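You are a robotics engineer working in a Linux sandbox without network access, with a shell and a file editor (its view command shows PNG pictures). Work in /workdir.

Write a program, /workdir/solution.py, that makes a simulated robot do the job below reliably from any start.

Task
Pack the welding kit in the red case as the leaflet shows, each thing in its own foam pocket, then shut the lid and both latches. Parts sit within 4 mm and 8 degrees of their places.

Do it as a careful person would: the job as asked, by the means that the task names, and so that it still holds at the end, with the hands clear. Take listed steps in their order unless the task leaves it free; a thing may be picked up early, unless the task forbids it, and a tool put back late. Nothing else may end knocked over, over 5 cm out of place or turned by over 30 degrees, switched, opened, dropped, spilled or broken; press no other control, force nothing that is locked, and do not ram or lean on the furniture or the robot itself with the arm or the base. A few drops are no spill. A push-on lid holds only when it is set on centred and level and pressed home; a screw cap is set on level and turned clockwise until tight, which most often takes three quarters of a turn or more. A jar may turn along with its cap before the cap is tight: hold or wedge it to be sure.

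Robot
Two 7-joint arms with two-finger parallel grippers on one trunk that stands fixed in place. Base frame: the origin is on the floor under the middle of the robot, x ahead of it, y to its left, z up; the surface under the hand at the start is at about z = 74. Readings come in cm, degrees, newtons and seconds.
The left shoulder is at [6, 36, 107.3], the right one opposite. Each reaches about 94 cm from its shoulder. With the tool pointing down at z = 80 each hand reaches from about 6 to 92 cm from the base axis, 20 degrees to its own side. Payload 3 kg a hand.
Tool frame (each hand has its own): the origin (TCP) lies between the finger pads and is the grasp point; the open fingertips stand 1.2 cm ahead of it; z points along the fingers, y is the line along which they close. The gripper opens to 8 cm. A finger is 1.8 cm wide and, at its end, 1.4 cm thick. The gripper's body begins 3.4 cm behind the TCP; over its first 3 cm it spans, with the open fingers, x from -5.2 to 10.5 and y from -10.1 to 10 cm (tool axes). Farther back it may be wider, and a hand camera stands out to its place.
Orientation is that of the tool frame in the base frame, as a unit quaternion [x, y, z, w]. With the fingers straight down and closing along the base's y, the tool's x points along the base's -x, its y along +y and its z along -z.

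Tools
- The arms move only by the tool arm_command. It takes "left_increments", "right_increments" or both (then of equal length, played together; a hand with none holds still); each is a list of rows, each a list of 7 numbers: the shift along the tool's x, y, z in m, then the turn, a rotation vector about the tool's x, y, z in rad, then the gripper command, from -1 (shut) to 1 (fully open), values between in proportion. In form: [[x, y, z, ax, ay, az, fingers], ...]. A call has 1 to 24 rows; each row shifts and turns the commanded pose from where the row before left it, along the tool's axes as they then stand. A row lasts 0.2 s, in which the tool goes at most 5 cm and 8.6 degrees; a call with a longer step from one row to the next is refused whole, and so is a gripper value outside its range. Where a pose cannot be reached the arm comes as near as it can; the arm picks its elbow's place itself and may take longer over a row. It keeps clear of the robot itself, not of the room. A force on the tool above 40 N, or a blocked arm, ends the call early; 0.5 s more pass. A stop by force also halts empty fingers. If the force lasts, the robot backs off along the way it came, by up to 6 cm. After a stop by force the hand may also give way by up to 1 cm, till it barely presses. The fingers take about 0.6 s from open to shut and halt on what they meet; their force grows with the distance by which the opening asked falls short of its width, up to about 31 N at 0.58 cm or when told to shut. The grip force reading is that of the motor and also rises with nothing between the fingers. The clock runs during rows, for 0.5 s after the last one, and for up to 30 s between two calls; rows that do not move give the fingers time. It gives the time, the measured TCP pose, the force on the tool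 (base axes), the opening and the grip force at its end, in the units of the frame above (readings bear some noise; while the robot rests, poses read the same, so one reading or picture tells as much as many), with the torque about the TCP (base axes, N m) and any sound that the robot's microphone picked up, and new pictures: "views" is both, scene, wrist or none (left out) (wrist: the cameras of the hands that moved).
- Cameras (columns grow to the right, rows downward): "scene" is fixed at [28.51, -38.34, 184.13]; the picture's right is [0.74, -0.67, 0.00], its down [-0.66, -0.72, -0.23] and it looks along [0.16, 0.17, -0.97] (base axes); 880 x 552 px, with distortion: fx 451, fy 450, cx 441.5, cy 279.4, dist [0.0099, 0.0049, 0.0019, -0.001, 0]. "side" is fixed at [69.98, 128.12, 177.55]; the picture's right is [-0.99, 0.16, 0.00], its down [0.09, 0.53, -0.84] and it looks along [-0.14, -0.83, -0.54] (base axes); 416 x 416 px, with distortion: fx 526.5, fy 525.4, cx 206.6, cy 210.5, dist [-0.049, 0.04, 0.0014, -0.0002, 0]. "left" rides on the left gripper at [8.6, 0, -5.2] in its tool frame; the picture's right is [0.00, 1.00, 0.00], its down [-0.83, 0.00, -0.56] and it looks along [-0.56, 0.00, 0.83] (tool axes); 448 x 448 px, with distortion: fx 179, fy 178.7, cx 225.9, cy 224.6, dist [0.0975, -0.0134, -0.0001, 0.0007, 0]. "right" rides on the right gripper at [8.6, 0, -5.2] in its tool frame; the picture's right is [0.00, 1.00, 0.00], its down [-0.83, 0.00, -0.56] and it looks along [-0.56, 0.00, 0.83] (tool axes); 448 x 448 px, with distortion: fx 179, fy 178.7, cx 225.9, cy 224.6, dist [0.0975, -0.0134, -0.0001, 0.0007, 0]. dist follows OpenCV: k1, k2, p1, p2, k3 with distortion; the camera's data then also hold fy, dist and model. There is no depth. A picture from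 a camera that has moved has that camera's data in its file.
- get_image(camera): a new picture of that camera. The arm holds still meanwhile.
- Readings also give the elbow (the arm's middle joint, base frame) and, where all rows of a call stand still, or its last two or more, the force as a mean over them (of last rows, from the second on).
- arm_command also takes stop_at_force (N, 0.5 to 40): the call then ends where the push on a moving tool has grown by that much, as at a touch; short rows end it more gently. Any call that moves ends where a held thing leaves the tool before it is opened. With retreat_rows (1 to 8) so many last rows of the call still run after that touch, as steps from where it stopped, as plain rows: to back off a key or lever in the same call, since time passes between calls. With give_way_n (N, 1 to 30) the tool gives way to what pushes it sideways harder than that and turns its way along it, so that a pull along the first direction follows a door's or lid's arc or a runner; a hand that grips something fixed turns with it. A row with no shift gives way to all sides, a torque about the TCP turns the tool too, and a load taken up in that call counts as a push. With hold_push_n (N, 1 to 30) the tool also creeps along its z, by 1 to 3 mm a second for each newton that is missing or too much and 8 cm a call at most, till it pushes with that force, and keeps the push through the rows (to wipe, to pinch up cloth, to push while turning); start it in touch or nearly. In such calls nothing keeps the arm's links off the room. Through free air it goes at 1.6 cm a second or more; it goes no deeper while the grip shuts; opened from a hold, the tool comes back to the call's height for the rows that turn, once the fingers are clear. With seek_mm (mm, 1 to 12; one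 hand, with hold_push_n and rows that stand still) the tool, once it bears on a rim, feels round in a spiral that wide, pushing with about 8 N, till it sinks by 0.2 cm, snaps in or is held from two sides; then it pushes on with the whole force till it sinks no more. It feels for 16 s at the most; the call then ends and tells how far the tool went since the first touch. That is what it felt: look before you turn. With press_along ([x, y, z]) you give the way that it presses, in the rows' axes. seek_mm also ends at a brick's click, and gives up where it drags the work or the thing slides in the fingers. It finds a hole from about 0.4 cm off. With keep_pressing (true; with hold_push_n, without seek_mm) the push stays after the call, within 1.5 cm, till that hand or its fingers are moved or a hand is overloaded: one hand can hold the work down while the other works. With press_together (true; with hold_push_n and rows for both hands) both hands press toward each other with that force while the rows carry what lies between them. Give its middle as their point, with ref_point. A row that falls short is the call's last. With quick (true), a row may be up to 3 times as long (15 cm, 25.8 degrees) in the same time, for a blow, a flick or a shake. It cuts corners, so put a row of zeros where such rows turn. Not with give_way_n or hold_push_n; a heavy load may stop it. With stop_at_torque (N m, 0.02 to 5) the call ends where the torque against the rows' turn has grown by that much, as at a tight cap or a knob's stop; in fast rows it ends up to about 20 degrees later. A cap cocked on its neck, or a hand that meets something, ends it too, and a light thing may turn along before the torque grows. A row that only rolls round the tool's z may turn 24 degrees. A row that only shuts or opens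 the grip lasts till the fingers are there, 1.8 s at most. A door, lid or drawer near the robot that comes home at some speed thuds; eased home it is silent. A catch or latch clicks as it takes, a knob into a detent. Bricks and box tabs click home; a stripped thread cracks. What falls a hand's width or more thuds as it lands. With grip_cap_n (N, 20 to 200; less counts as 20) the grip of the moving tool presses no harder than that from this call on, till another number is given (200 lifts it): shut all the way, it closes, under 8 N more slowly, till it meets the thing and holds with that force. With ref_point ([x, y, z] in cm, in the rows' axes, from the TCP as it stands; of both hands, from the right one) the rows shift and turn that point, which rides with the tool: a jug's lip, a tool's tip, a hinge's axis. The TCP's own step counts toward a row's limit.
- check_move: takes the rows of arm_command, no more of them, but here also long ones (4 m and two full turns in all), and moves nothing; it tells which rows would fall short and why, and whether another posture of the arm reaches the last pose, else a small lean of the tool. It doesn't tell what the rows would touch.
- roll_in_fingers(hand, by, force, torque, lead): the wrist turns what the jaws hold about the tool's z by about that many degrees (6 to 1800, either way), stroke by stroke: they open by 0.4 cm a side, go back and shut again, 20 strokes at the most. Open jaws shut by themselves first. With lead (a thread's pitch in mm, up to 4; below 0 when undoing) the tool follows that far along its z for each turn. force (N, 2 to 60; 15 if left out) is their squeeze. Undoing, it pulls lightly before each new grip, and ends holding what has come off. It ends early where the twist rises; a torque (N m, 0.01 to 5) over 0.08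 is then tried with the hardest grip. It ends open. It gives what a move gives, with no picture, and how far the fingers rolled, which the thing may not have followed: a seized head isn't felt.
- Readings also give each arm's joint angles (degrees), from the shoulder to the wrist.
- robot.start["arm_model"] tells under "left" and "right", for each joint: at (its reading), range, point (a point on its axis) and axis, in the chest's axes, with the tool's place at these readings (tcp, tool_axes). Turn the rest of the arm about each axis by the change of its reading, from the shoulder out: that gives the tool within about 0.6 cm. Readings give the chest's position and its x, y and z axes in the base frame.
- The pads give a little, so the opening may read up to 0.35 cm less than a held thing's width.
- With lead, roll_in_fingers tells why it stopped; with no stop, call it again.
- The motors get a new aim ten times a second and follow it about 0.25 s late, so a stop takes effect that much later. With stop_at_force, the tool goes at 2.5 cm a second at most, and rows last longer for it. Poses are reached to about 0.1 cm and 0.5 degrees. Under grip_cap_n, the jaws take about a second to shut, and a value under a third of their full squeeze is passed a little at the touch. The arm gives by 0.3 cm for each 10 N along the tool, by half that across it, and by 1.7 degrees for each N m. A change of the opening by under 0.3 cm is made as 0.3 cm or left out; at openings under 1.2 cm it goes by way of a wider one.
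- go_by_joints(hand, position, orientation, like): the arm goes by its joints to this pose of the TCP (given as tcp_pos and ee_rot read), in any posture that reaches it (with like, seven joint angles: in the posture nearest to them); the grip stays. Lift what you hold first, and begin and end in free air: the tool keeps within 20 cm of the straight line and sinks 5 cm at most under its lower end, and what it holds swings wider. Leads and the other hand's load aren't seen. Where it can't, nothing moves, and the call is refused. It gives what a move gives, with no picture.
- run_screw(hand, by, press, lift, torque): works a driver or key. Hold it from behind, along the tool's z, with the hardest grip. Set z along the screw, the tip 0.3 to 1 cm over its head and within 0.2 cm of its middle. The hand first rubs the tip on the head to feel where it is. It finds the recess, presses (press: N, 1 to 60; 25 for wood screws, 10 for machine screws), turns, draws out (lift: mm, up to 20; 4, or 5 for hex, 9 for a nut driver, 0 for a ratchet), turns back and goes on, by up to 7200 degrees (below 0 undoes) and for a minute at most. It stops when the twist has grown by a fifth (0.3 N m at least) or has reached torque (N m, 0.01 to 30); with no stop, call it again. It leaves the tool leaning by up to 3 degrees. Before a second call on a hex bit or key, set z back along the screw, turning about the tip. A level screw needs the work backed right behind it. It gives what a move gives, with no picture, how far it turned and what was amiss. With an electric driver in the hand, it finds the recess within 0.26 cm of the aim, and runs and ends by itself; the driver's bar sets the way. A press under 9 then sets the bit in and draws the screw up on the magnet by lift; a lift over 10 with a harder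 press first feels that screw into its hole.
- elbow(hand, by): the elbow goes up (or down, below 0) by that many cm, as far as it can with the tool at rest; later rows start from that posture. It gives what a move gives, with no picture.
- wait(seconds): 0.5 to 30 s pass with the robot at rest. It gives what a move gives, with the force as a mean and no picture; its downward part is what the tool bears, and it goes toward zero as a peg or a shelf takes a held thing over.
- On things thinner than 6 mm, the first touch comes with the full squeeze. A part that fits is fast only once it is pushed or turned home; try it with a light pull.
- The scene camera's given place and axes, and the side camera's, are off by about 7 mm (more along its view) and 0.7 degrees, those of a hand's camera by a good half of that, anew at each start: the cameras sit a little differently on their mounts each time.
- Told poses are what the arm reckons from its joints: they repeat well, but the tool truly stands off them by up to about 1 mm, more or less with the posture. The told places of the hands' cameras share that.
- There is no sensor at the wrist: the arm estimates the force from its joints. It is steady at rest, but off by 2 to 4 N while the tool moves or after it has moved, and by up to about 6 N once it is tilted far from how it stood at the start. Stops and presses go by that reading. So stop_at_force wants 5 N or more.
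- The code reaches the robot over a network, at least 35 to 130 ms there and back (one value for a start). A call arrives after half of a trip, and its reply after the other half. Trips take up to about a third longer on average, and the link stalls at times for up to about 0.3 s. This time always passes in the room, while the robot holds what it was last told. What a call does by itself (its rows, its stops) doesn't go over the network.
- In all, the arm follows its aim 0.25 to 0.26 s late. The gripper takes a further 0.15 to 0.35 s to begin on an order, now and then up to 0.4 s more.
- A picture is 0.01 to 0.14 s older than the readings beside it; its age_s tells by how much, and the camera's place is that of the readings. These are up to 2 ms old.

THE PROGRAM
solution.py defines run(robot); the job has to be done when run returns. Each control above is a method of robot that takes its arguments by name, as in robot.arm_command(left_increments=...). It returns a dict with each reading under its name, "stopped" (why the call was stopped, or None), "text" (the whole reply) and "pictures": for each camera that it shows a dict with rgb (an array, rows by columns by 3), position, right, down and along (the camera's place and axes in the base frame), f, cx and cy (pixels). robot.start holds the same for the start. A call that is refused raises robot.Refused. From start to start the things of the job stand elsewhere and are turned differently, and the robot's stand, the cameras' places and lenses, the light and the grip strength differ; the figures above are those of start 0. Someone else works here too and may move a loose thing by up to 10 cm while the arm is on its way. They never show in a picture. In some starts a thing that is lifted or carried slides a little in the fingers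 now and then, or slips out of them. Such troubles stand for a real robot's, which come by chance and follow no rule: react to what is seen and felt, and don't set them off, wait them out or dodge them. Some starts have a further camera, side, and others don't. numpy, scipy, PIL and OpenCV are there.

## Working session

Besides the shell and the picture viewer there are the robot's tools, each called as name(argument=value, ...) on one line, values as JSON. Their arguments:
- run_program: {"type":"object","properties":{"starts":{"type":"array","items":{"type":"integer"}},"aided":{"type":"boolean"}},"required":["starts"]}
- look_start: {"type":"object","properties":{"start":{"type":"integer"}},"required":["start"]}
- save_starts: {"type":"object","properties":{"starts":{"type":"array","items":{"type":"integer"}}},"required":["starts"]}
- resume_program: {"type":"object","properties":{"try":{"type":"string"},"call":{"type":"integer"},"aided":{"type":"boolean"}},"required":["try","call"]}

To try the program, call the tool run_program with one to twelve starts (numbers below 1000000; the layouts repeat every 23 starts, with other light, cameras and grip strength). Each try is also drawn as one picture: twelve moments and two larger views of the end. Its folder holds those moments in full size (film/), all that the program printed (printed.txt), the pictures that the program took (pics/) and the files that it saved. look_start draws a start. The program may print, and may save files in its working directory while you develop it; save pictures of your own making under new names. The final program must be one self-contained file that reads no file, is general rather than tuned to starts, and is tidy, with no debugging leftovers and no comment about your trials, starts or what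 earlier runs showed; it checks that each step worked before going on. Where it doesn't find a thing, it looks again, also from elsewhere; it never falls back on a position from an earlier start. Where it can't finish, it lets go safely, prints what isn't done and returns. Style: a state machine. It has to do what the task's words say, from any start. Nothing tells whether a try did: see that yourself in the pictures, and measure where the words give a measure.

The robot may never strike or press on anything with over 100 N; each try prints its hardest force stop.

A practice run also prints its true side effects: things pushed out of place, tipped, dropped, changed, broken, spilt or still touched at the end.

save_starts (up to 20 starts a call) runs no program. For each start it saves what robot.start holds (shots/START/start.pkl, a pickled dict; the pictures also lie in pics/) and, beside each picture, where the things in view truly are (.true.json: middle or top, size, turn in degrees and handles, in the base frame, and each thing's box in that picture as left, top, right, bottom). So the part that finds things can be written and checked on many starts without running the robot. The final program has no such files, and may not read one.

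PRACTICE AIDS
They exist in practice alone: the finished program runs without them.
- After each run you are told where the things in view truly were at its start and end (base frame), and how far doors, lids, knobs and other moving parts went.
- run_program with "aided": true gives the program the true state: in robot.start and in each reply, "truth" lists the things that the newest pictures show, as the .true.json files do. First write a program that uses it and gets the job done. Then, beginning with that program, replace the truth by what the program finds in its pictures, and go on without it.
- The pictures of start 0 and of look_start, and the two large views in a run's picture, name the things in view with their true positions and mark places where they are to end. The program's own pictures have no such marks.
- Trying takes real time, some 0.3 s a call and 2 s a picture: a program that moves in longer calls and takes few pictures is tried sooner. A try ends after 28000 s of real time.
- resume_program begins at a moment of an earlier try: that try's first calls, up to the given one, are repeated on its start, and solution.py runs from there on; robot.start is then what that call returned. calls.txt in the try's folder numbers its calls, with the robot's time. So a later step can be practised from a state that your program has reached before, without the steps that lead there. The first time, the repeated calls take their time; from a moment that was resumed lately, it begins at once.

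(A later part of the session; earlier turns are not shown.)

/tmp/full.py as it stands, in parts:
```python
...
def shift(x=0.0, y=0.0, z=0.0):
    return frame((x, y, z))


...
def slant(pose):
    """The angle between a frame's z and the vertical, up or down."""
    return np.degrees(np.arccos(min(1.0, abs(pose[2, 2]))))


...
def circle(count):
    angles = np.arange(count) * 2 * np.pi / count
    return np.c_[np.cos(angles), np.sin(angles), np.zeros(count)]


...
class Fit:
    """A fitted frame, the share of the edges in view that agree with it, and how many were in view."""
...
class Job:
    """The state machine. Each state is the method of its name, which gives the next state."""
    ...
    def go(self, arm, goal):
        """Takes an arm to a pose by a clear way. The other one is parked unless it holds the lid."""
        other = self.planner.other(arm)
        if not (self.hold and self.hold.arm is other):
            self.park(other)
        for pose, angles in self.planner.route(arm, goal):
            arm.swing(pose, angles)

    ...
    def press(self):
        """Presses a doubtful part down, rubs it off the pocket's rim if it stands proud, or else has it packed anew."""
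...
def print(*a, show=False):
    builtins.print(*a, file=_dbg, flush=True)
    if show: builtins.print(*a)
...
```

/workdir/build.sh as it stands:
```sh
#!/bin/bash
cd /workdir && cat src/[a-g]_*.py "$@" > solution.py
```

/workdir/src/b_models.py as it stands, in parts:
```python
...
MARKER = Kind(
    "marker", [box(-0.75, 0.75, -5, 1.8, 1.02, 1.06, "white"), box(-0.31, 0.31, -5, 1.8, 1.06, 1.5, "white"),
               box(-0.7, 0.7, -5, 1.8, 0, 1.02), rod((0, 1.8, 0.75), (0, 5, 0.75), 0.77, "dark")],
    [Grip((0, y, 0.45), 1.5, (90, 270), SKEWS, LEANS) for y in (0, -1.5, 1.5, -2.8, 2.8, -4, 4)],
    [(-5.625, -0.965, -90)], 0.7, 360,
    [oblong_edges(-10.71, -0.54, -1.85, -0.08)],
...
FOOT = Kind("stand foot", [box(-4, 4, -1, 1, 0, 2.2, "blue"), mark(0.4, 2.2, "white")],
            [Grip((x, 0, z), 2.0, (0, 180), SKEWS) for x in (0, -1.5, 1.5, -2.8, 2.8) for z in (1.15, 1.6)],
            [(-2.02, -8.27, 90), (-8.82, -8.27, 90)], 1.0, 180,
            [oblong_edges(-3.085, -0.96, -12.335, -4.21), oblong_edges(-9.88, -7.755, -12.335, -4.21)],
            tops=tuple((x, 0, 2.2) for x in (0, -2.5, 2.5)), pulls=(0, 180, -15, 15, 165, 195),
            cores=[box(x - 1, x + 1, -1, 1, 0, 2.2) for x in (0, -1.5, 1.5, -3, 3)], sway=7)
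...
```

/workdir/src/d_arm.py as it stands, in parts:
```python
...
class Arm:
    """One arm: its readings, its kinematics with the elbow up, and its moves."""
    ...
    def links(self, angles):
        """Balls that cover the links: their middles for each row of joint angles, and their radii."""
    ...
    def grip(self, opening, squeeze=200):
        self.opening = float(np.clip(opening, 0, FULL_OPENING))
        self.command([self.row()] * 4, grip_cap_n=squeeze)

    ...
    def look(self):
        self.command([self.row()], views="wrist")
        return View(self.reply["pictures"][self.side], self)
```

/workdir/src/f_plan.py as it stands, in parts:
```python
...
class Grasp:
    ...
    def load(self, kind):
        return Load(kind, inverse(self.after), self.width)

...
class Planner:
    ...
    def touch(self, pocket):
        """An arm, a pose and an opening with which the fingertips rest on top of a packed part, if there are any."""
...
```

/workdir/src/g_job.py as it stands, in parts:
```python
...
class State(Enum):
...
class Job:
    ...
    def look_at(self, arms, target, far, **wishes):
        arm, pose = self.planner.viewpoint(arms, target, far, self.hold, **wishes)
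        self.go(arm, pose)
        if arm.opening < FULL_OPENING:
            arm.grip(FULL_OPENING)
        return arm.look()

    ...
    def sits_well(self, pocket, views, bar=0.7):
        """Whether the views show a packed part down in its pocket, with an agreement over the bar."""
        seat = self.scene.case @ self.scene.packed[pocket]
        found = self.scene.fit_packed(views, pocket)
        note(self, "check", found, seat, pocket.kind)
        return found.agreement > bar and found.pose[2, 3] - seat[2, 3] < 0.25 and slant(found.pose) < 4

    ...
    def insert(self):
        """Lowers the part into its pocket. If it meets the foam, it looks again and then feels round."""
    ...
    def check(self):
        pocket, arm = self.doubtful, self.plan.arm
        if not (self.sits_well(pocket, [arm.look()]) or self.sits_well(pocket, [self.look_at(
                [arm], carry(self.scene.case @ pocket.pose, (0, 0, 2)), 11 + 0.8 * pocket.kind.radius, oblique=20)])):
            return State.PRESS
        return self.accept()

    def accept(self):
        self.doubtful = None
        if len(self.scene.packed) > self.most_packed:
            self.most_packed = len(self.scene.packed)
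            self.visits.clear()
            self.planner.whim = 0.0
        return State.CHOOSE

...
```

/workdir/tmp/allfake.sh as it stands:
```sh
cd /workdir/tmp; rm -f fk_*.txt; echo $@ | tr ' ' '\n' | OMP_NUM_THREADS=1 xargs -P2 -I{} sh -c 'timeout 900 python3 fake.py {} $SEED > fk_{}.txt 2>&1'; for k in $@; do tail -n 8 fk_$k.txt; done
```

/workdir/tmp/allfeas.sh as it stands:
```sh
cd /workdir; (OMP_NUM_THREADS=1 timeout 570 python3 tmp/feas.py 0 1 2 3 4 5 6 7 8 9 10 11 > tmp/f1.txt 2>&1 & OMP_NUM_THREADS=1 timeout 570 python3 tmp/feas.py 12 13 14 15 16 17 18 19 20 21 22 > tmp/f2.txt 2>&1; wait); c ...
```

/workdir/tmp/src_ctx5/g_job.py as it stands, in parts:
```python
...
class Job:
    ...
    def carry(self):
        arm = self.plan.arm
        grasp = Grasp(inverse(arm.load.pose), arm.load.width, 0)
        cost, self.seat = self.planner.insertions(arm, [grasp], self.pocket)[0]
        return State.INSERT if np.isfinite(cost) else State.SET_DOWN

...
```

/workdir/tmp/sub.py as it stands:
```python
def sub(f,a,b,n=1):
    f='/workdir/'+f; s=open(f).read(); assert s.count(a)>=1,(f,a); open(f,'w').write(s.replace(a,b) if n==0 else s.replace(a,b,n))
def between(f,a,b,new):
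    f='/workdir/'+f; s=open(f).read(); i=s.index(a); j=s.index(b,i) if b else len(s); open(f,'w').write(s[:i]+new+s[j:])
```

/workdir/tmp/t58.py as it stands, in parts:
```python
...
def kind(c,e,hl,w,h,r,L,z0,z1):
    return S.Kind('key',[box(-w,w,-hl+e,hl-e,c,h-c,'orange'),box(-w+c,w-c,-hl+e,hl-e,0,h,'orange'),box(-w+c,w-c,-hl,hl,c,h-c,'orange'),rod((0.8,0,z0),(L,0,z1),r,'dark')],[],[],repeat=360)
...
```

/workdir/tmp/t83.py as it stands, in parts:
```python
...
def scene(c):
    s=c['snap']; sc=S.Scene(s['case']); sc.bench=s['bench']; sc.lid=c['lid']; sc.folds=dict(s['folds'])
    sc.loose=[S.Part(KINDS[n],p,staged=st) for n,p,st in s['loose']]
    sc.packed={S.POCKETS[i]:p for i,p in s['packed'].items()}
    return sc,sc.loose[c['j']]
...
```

```bash
cd /workdir && bash tmp/allfeas.sh 2>&1 | cut -c1-200
```

```text
L0 r-11/20 l11/12 tapmea(-16,-24)rt15 stafoo(16,16)rLt8s48 key(25,1)rLt28 27
L1 r-11/12 l11/12 medcup(24,11)rLt15 stafoo(26,-9)rLt40s48 17
L2 r-11/12 l11/12 key(21,-17)rLt0 15
L3 r-11/12 l11/12 medcup(18,21)lLt0 cou(24,27)lLt40 tapmea(28,-13)rLt40s15 stafoo(28,6)lLt46s20 key(20,-27)rt15 23
L4 r-11/12 l11/12 mar(31,-4)rLt28s48 key(19,-25)rLt8 19
L5 r-11/12 l11/12 mar(26,-9)lLt28s20 stafoo(19,18)lLt0 key(18,-25)rLt8 22
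L6 r-11/12 l11/12 mar(-5,-22)rt10 stafoo(19,14)lLt0 key(28,-15)rLt28s35 24
L7 r-11/12 l11/12 larcup(19,13)lLt0 mar(35,-9)rLt52 PULL[-4.1 -5.7] stafoo(11,49)lt22s20 key(26,7)rLt15 44
L8 r-11/12 l11/12 medcup(17,22)lLt0 stafoo(23,30)lt8s48 18
L9 r-11/20 l11/12 key(22,-16)rLt22 16
L10 r-11/12 l11/12 mednos(18,19)lLt8 tapmea(22,-33)rt8 mar(29,-16)rLt28s20 stafoo(27,16)lLt28s35 key(27,5)rLt40 24
L11 r-11/12 l11/12 stafoo(23,12)rLt8 key(19,-14)rLt8 17
L12 r-11/12 l11/12 medcup(19,12)lLt0 key(19,-8)rLt8 21
L13 r-11/20 l11/12 smacup(29,18)rLt40 cou(20,22)rLt0 mar(25,-15)rLt46 stafoo(27,0)rLt40 key(20,-28)rLt0 26
L14 r-11/12 l11/12 mar(-4,-21)rt0 PULL[-3.6 -1.8] stafoo(28,18)lLt46s58 key(29,-10)rLt28 48
L15 r-11/12 l11/12 stafoo(29,15)rLt52s48 key(27,4)rLt15 17
L16 r-11/12 l11/12 mar(22,-16)rLt8s20 stafoo(28,15)lLt40s48 18
L17 r-11/12 l11/12 stafoo(24,-1)lLt28s35 stafoo(22,10)lLt8 14
L18 r-11/12 l11/12 bol(21,21)lLt8 key(22,-22)rLt28 21
L19 r-11/12 l11/12 cou(17,22)lLt0 bol(25,25)lLt40 mar(24,-11)rLt28s58 stafoo(18,40)lt0s48 stafoo(24,10)rLt8 26
L20 r-11/20 l11/12 medcup(21,16)lLt8 bol(-17,-1)rt34 tapmea(-18,-16)rt28 mar(25,-12)rLt22s35 stafoo(21,7)rLt0s20 28
L21 r-11/12 l11/12 medcup(24,24)lLt15 key(28,-3)rLt22 16
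L22 r-11/12 l11/12 larcup(22,22)lLt8 mar(25,-8)rLt22 stafoo(18,11)rLt0s20 20
```

```bash
cd /workdir && for f in runs/02[79]*/debug.txt runs/03[0-2]*/debug.txt; do awk -v f=$(basename $(dirname $f)) '/\] PICK/{k=$5" "$6} /proud/{print f,k,$0}' $f; done | head -40; for f in runs/029*/debug.txt; do awk '/\] PICK/{k=$5} /\] REVIEW/{k="rev"} / check /{if(k!="rev")print k,$3}' $f; done | sort | awk '{a[$1]=a[$1]" "$2} END{for(k in a)print k,a[k]}' | cut -c1-200
```

```text
027_start46 stand foot    proud 0.6099999999999852
027_start46 key [    proud 0.05999590000023147
027_start47 key [    proud 0.0799959000002275
027_start47 key [    proud -0.030000000000001137
027_start47 key [    proud 0.0799959000002275
027_start49 key [    proud 0.6399999999999864
027_start49 stand foot    proud 0.6499999999999915
027_start56 key [    proud 0.06999590000023659
027_start66 key [    proud 0.05999590000023147
029_start53 key [15.9    proud -0.04000000000000625
029_start59 key [    proud 0.010000000000005116
029_start59 key [    proud 0.06999590000023659
029_start61 stand foot    proud 0.6399999999999864
029_start68 key [    proud -0.06999999999999318
029_start68 key [    proud 0.01999590000023943
029_start75 key [    proud -0.04999999999999716
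029_start76 bolt [-16.1    proud 0.009996700000229453
029_start76 key [    proud 0.03999590000023545
029_start82 key [    proud 0.03999590000023545
029_start82 key [    proud -0.04999999999999716
029_start82 key [    proud 0.049995900000226356
032_start0 stand foot    proud 0.6
032_start0 stand foot    proud 0.62
032_start0 stand foot    proud 0.63
032_start15 stand foot    proud 0.64
032_start15 stand foot    proud 0.04
tape  0.86 0.87 0.88 0.89 0.90 0.91 0.92 0.92 0.93 0.94 0.96 0.96
stand  0.87 0.93 0.97 0.97 0.98 0.98 0.98 0.98 0.99 0.99 0.99 0.99 0.99 0.99 1.00 1.00 1.00 1.00 1.00 1.00 1.00 1.00 1.00 1.00 1.00 1.00
welder  0.79 0.83 0.84 0.84 0.85 0.85 0.85 0.85 0.86 0.86 0.87 0.89
small  0.77 0.77 0.77 0.78 0.78 0.79 0.79 0.81 0.83 0.84 0.85 0.85 0.86 0.87 0.89 0.91 0.92 0.93 0.93 0.93 0.93 0.93 0.94 0.96
key  0.68 0.69 0.71 0.73 0.87 0.91 0.92 0.92 0.92 0.94 0.94 0.94 0.95 0.95 0.95
coupler  0.85 0.91 0.92 0.93 0.95 0.97 0.97 0.98 0.98 0.98 0.98 0.98 0.98 0.99 0.99 0.99 0.99 0.99 0.99 1.00 1.00 1.00 1.00 1.00
marker  0.65 0.78 0.80 0.80 0.82 0.86 0.89 0.89 0.90 0.92 0.92 0.94 0.94
large  0.60 0.60 0.64 0.65 0.66 0.68 0.68 0.71 0.71 0.73 0.73 0.74 0.75 0.75 0.75 0.76 0.80 0.80 0.81 0.81 0.81 0.82 0.82 0.82 0.82 0.84 0.85 0.86 0.86 1.00 1.00
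bolt  0.57 0.59 0.61 0.62 0.62 0.63 0.69 0.71 0.72 0.73 0.73 0.75 0.77 0.77 0.77 0.78 0.79 0.80 0.82 0.84 0.86 0.87 0.89 0.89 0.89 0.91 0.91 0.92 0.92 0.92 0.94 0.94 0.94 0.96 0.96 0.96 0.96 0.96 0.97
medium  0.78 0.80 0.81 0.81 0.81 0.81 0.81 0.83 0.83 0.83 0.84 0.86 0.90 0.91 0.91 0.92 0.93 0.93 0.94 0.94 0.95 0.95 0.95 0.96
```

```bash
cd /workdir && python - <<'E'
import sys; sys.path.insert(0,'tmp')
from sub import *
between('src/g_job.py','    def check(self):','    def accept(self):','''    def check(self):
        """Looks at the part just packed. A bar that hangs on the rim by one end hardly shows it, so it is pressed anyway."""
        pocket, arm = self.doubtful, self.plan.arm
        if pocket.kind in (MARKER, FOOT):
            return State.PRESS
        if self.sits_well(pocket, [arm.look()]):
            return self.accept()
        aslant = self.look_at([arm], carry(self.scene.case @ pocket.pose, (0, 0, 2)), 11 + 0.8 * pocket.kind.radius, oblique=20)
        return self.accept() if self.sits_well(pocket, [aslant]) else State.PRESS

''')
E
sed -n '/def check(self)/,/def press/p' src/g_job.py; ./build.sh dev/debug.py; cat tmp/fake.py | head -70
```

```text
    def check(self):
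        """Looks at the part just packed. A bar that hangs on the rim by one end hardly shows it, so it is pressed anyway."""
        pocket, arm = self.doubtful, self.plan.arm
        if pocket.kind in (MARKER, FOOT):
            return State.PRESS
        if self.sits_well(pocket, [arm.look()]):
            return self.accept()
        aslant = self.look_at([arm], carry(self.scene.case @ pocket.pose, (0, 0, 2)), 11 + 0.8 * pocket.kind.radius, oblique=20)
        return self.accept() if self.sits_well(pocket, [aslant]) else State.PRESS

    def accept(self):
        self.doubtful = None
        if len(self.scene.packed) > self.most_packed:
            self.most_packed = len(self.scene.packed)
            self.visits.clear()
            self.planner.whim = 0.0
        return State.CHOOSE

    def press(self):
"""kinematic fake robot; vision is replaced by the truth"""
import sys,os; sys.path.insert(0,'/workdir/tmp')
k=int(sys.argv[1]); seed=int(sys.argv[2]) if len(sys.argv)>2 else 0
os.makedirs(f'/workdir/tmp/fake/{k}',exist_ok=True); os.chdir(f'/workdir/tmp/fake/{k}')
from feas import *
from scipy.spatial.transform import Rotation as Ro
W,karms,_=setup(k,seed); K={a.side:a for a in karms}; W.held={}
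TR=[]
class Robot:
    class Refused(Exception): pass
    def __init__(s): s.start=pickle.load(open(f'/workdir/shots/{k}/start.pkl','rb')); s.t=0; s.sw=0
    def reply(s,text=''):
        r=dict(stopped=None,text=text,time=s.t,pictures={})
        for n,a in K.items():
            r.update({n+'_tcp_pos':a.pose[:3,3],n+'_ee_rot':Ro.from_matrix(a.pose[:3,:3]).as_quat(),n+'_width':a.width,n+'_contact_force':[0,0,0],n+'_joint angles':a.angles})
        return r
    def arm_command(s,grip_cap_n=None,**kw):
        n='left' if 'left_increments' in kw else 'right'; a=K[n]; rows=kw[n+'_increments']; text=''
        for r in rows:
            assert np.linalg.norm(r[:3])<=.05 and np.degrees(np.linalg.norm(r[3:6]))<8.6
            a.pose=a.pose@S.frame(np.array(r[:3])*100,np.degrees(r[3:6])); s.t+=.2
            if n in W.held: TR.append((id(W.held[n][0]),*S.carry(S.inverse(W.case),(a.pose@W.held[n][1])[:3,3])))
        s.t+=.6; op=(rows[-1][6]+1)*4
        if any(any(r[:6]) for r in rows):
            an,ok=a.postures([a.pose]); a.angles=an[0]
            if not ok[0]: S.print('  !! out of reach',n,an[0].round())
        if grip_cap_n:
            if op>0.01:
                if n in W.held:
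                    p,rel=W.held.pop(n); p.pose=a.pose@rel
                    if p.pose[2,3]<74.3: p.pose[2,3]=74; W.loose.append(p)
                a.width=op
            elif grip_cap_n==20: a.width=3.0
            elif a.pose[2,3]<79:
                pl=job.plan; p=min(W.loose,key=lambda p:S.apart(p.pose,pl.part.pose)[0]); W.loose.remove(p); W.held[n]=(p,S.inverse(pl.grasp.after)); a.width=pl.grasp.width-.1
            else: a.width=0
        if job.resume is S.State.LATCH: text='heard: click'
        return s.reply(text)
    def go_by_joints(s,hand,position,orientation,like):
        a=K[hand]; P=a.chain(np.linspace(a.angles,like,20))[2][:,:3,3]; lo=min(a.pose[2,3],position[2])
        d=S.unit(P[-1]-P[0]); off=np.linalg.norm((P-P[0])-np.clip((P-P[0])@d,0,np.linalg.norm(P[-1]-P[0]))[:,None]*d,axis=1).max()
        if off>20 or P[:,2].min()<lo-5: S.print('  !! would refuse',off,lo-P[:,2].min())
        a.pose=S.frame(position,Ro.from_quat(orientation).as_rotvec(degrees=True)); a.angles=np.array(like); s.t+=3; s.sw+=1
        return s.reply()
class V:
    def __init__(s,arm): s.arm=arm; s.eye=S.carry(arm.pose,S.CAMERA_AT)
S.Arm.look=lambda s: V(s)
S.spot_case=lambda v: W.case
S.Scene.fit_case=S.Scene.fit_full_case=lambda s,*a,**kw: S.Fit(W.case,1,100)
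def near(p): return min([q for q in W.loose if q.kind is p.kind],key=lambda q:S.apart(p.pose,q.pose)[0])
def fit_part(s,views,p,*a,**kw):
    if getattr(p,'pulled',0): near(p).pose=p.pose
    return S.Fit(near(p).pose.copy(),1,100)
S.Scene.fit_part=fit_part
S.Scene.identify=lambda s,v,p:(p.kind,fit_part(s,v,p))
S.Scene.fit_packed=lambda s,v,po:S.Fit(s.case@s.packed[po],1,100)
S.Scene.suspects=lambda *a:[]
S.Scene.shows_lid_shut=lambda s,v:False
def detect(s,views):
    for p in W.loose:
        if not any(S.apart(p.pose,q.pose)[0]<1 for q in s.loose) and any(np.linalg.norm(v.eye-p.pose[:3,3])<30 and not S.hidden(s.fixtures(),v.eye,p.pose[None,:3,3]+(0,0,1.5)).any() for v in views): s.loose.append(S.Part(p.kind,p.pose.copy()))
S.Scene.detect=detect
S.Job.fit_load=lambda s,arm,*a:S.Fit(arm.load.pose,1,100)
_pull=S.Job.pull
def pull(s): s.plan.part.pulled=1; return _pull(s)
S.Job.pull=pull
_ex=S.Router.escape
_sl=S.Job.take_lid; N=[0]
def tl(s,h): N[0]+=1; _sl(s,h)
S.Job.take_lid=tl
```

```bash
cd /workdir/tmp && cat > t94.py <<'E'
from snap import *
import json,cv2,glob
rows=[]
for k in (0,3):
    r=R(); r.start=pickle.load(open(f'/workdir/shots/{k}/start.pkl','rb'))
    j=r.start['pictures']['scene']; im=cv2.resize(j['rgb'][:,:,::-1],None,fx=1.3,fy=1.3)
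    Rm=np.array([j['right'],j['down'],j['along']],float); t=-Rm@np.array(j['position']); K=np.array([[j['f'],0,j['cx']],[0,j.get('fy',j['f']),j['cy']],[0,0,1]])
    pr=lambda P: cv2.projectPoints(np.reshape(P,(-1,3)).astype(float),cv2.Rodrigues(Rm)[0],t,K,np.array(j['dist'],float))[0][:,0]*1.3
    for side in ('left','right'):
        a=S.Arm(r,side); m,rad=a.links(a.angles[None])
        for c,rr in zip(m[0],rad):
            cv2.circle(im,tuple(int(x) for x in pr(c)[0]),int(rr*j['f']*1.3/(Rm@c+t)[2]),(0,255,255),1)
    rows.append(im)
cv2.imwrite('o.png',np.vstack(rows))
E
python t94.py
```

```text
(no output)
```

View /workdir/tmp/o.png

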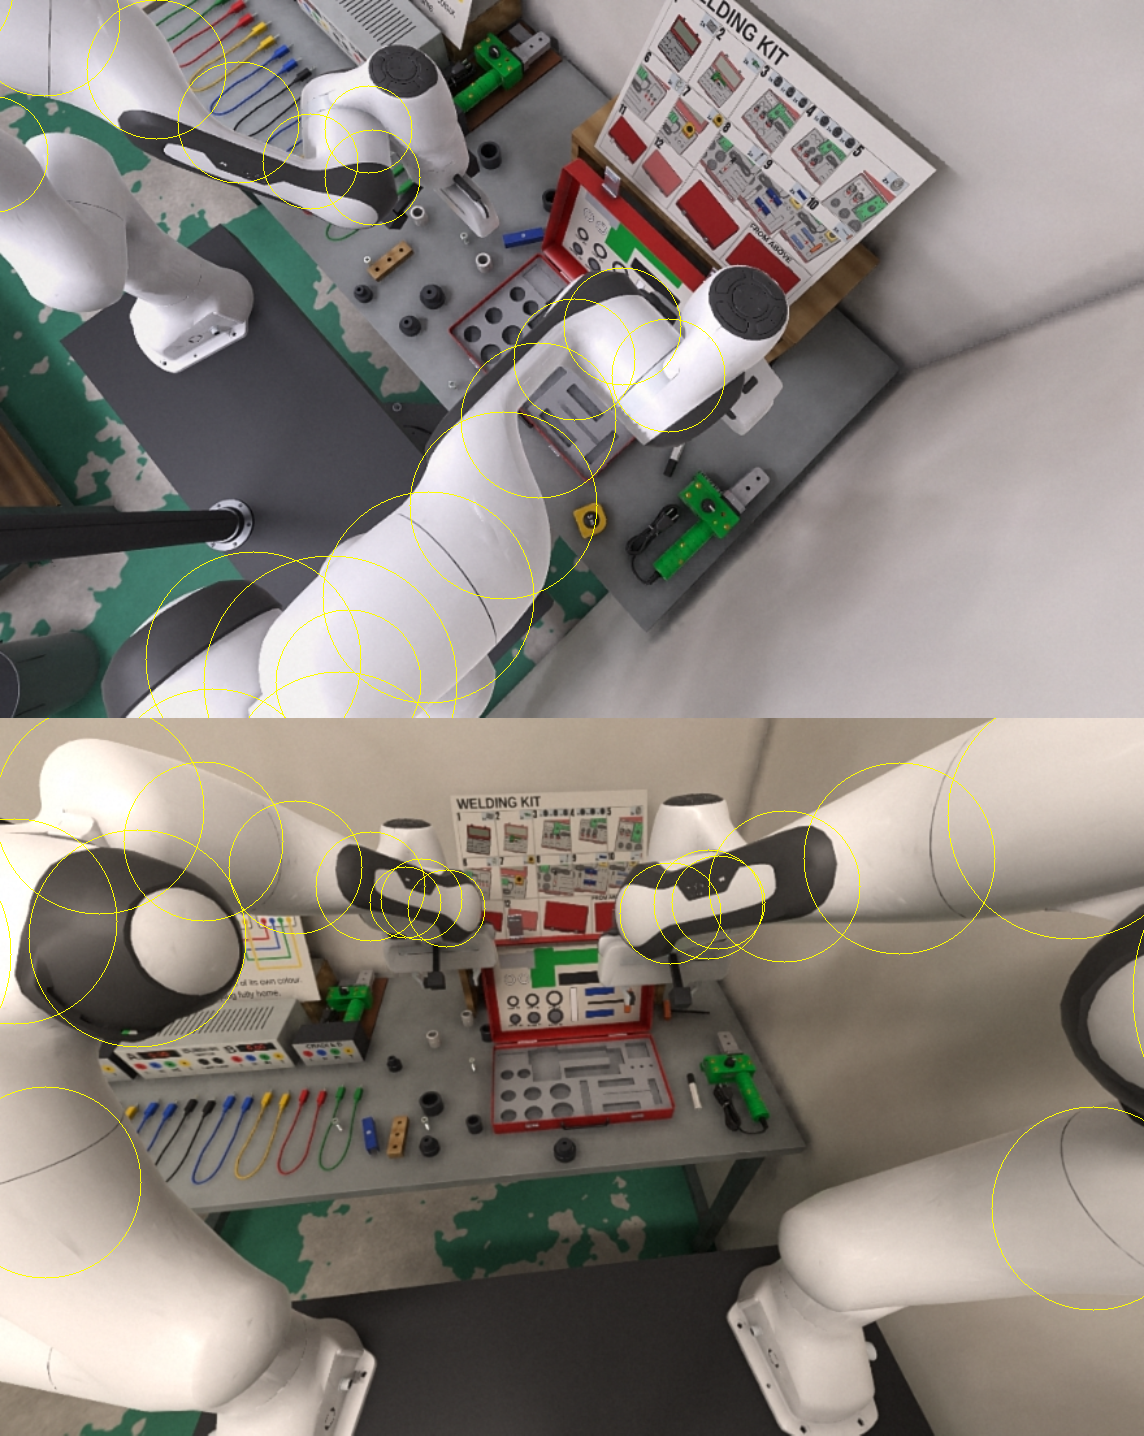

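```bash
cd /workdir/tmp && time bash allfake.sh 20 8 13 3 2>&1 | cut -c1-200; grep -h "proud\|PRESS" fake/20/debug.txt | head
```

```text
    ~~~~~~~~~~~~~~~~^^^^^^^^^^^^^^^^^^^^^^^^^^^^^^^^^^^^^^^^^^^^^^^^^^^^^^^^^^^^^^^^^^^^^
  File "/workdir/solution.py", line 2032, in update_case
    if not self.scene.follow_case(view, solids):
           ~~~~~~~~~~~~~~~~~~~~~~^^^^^^^^^^^^^^
  File "/workdir/solution.py", line 2552, in _logged_follow
    before = self.case; found = _follow(self, view, solids); note(JOB[0], "case", found or Fit(before), before); return found
                                                                  ~~~^^^
IndexError: list index out of range
    ~~~~~~~~~~~~~~~~^^^^^^^^^^^^^^^^^^^^^^^^^^^^^^^^^^^^^^^^^^^^^^^^^^^^^
  File "/workdir/solution.py", line 2032, in update_case
    if not self.scene.follow_case(view, solids):
           ~~~~~~~~~~~~~~~~~~~~~~^^^^^^^^^^^^^^
  File "/workdir/solution.py", line 2552, in _logged_follow
    before = self.case; found = _follow(self, view, solids); note(JOB[0], "case", found or Fit(before), before); return found
                                                                  ~~~^^^
IndexError: list index out of range
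    ~~~~~~~~~~~~~~~~^^^^^^^^^^^^^^^^^^^^^^^^^^^^^^^^^^^^^^^^^^^^^^^^^^^^^^^^^^^^^^^^^^^^^
  File "/workdir/solution.py", line 2032, in update_case
    if not self.scene.follow_case(view, solids):
           ~~~~~~~~~~~~~~~~~~~~~~^^^^^^^^^^^^^^
  File "/workdir/solution.py", line 2552, in _logged_follow
    before = self.case; found = _follow(self, view, solids); note(JOB[0], "case", found or Fit(before), before); return found
                                                                  ~~~^^^
IndexError: list index out of range
    ~~~~~~~~~~~~~~~~^^^^^^^^^^^^^^^^^^^^^^^^^^^^^^^^^^^^^^^^^^^^^^^^^^^^^^^^^^^^^^^^^^^^^
  File "/workdir/solution.py", line 2032, in update_case
    if not self.scene.follow_case(view, solids):
           ~~~~~~~~~~~~~~~~~~~~~~^^^^^^^^^^^^^^
  File "/workdir/solution.py", line 2552, in _logged_follow
    before = self.case; found = _follow(self, view, solids); note(JOB[0], "case", found or Fit(before), before); return found
                                                                  ~~~^^^
IndexError: list index out of range
real	0m10.437s
user	0m20.016s
sys	0m0.362s
```

```bash
cd /workdir/tmp && tail -12 fake.py; sed -i 's/^job=S.Job(\(.*\))$/job=S.Job(\1); S.JOB[:]=[job]/; s/job=S.Job(Robot());/job=S.Job(Robot()); S.JOB[:]=[job];/' fake.py; grep -n "JOB" fake.py
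```

```text
S.Job.take_lid=tl
S.Fit.__str__=lambda s:''
r=Robot(); job=S.Job(S.Counting(r)); job.run()
T=open('debug.txt').read().split('\n'); bad=[l for l in T if '!!' in l or 'no look' in l or l[:4].isupper() and l[0]!='[']
print(f"L{k} t{r.t:.0f} cpu{time.process_time():.0f} swings{r.sw} lid{N[0]} set{sum('] SET_DOWN' in l for l in T)}",T[-2][:60]); [print('   ',l[:150]) for l in bad[:7]]

im=np.full((460,500,3),255,np.uint8); px=lambda u,v:(int(250-v*5),int(300-u*5))
cv2.rectangle(im,px(11.7,19.2),px(-11.7,-19.2),(0,0,200)); cv2.line(im,px(-21.6,60),px(-21.6,-60),0); cv2.line(im,px(26.2,25),px(26.2,-25),0)
for a,b in zip(TR,TR[1:]):
    if a[0]==b[0] and np.linalg.norm(np.subtract(a[1:],b[1:]))<3:
        h=a[3]+2.18; cv2.line(im,px(*a[1:3]),px(*b[1:3]),(0,150,0) if h<7.2 else (255,0,0) if h<11 else (0,0,255),1)
cv2.putText(im,f'L{k} max {max(a[3] for a in TR)+2.18:.0f}',(5,15),0,.5,0); cv2.imwrite('tr.png',im)
```

```bash
cd /workdir/tmp && sed -i 's/job=S.Job(S.Counting(r)); job.run()/job=S.Job(S.Counting(r)); S.JOB[:]=[job]; job.run()/' fake.py && time bash allfake.sh 20 8 13 3 2>&1 | cut -c1-200; grep -h "proud\|PRESS" fake/20/debug.txt | head
```

```text
L20 t3391 cpu122 swings707 lid19 set5 Not done: pack the marker, pack the stand foot, pack the sta
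L8 t2759 cpu101 swings553 lid18 set1 Not done: pack the marker, pack the stand foot, pack the sta
L13 t3479 cpu146 swings707 lid20 set4 Not done: pack the marker, pack the stand foot, pack the sta
      !! out of reach right [ 14.  33.   7. 117.  48.  19. 114.]
      !! out of reach right [ 15.  25.   3. 121.  31.  28. 126.]
      !! out of reach right [  16.   24.    3.  122.   26.   30. -204.]
      !! out of reach right [ -23.   46.   26.  118.  -18.   -7. -201.]
L3 t3187 cpu112 swings623 lid20 set4 Not done: pack the marker, pack the stand foot, pack the sta
[1120s cpu67 call473] PRESS 
   proud -0.6
real	4m10.012s
user	7m52.889s
sys	0m7.865s
```

```bash
cd /workdir/tmp && grep -n -B6 -m1 '!!' fake/13/debug.txt | cut -c1-200; python - <<'E'
from sub import *
sub('tmp/fake.py',"S.Fit.__str__=","""def press(s):
    t=s.planner.touch(s.doubtful)
    if not t: S.print('  !! no touch',s.doubtful.kind.name)
    else: t[0].grip(t[2]); s.go(t[0],S.shift(z=4)@t[1]); S.print('  touch',t[0].side,round(S.slant(t[1])))
    return s.accept()
S.Job.press=press
S.Fit.__str__=""")
E
cat sub.py | head -8
```

```text
22-   #-1 inspect 1.00 n100 d[0. 0. 0.] r[0. 0. 0.] z74.00 t0
23-[335s cpu26 call120] CHOOSE smallcupd(29,18) smallnose(-17,2) mediumcup(-14,24) mediumnos(2,36) largecupd(-6,44) largenose(29,29) bolt(-5,33) bolt(-5,23) bolt(-19,33) coupler(20,22) coupler(21,34) 
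24-[335s cpu29 call120] PICK small cup die [28.8 17.9] right yaw-140 slant40 skew0 open4.4 lid12.0  
25-   #-1 hover 1.00 n100 d[0. 0. 0.] r[0. 0. 0.] z74.00 t0
26-   #-1 last 1.00 n100 d[0. 0. 0.] r[0. 0. 0.] z74.00 t0
27-[344s cpu29 call125] SET_DOWN 
28:  !! out of reach right [ 14.  33.   7. 117.  48.  19. 114.]
def sub(f,a,b,n=1):
    f='/workdir/'+f; s=open(f).read(); assert s.count(a)>=1,(f,a); open(f,'w').write(s.replace(a,b) if n==0 else s.replace(a,b,n))
def between(f,a,b,new):
    f='/workdir/'+f; s=open(f).read(); i=s.index(a); j=s.index(b,i) if b else len(s); open(f,'w').write(s[:i]+new+s[j:])
```

```bash
cd /workdir/tmp && (bash allfake.sh 20 8 > fake_out.txt 2>&1; grep -h "touch" fake/20/debug.txt fake/8/debug.txt >> fake_out.txt); cut -c1-200 fake_out.txt
```

```text
L20 t1394 cpu83 swings201 lid3 set5 The kit is packed, the lid shut and both latches closed.
L8 t1107 cpu65 swings159 lid2 set2 The kit is packed, the lid shut and both latches closed.
  touch right 8
  touch right 0
  touch right 22
  touch right 0
  touch right 0
  touch left 0
```

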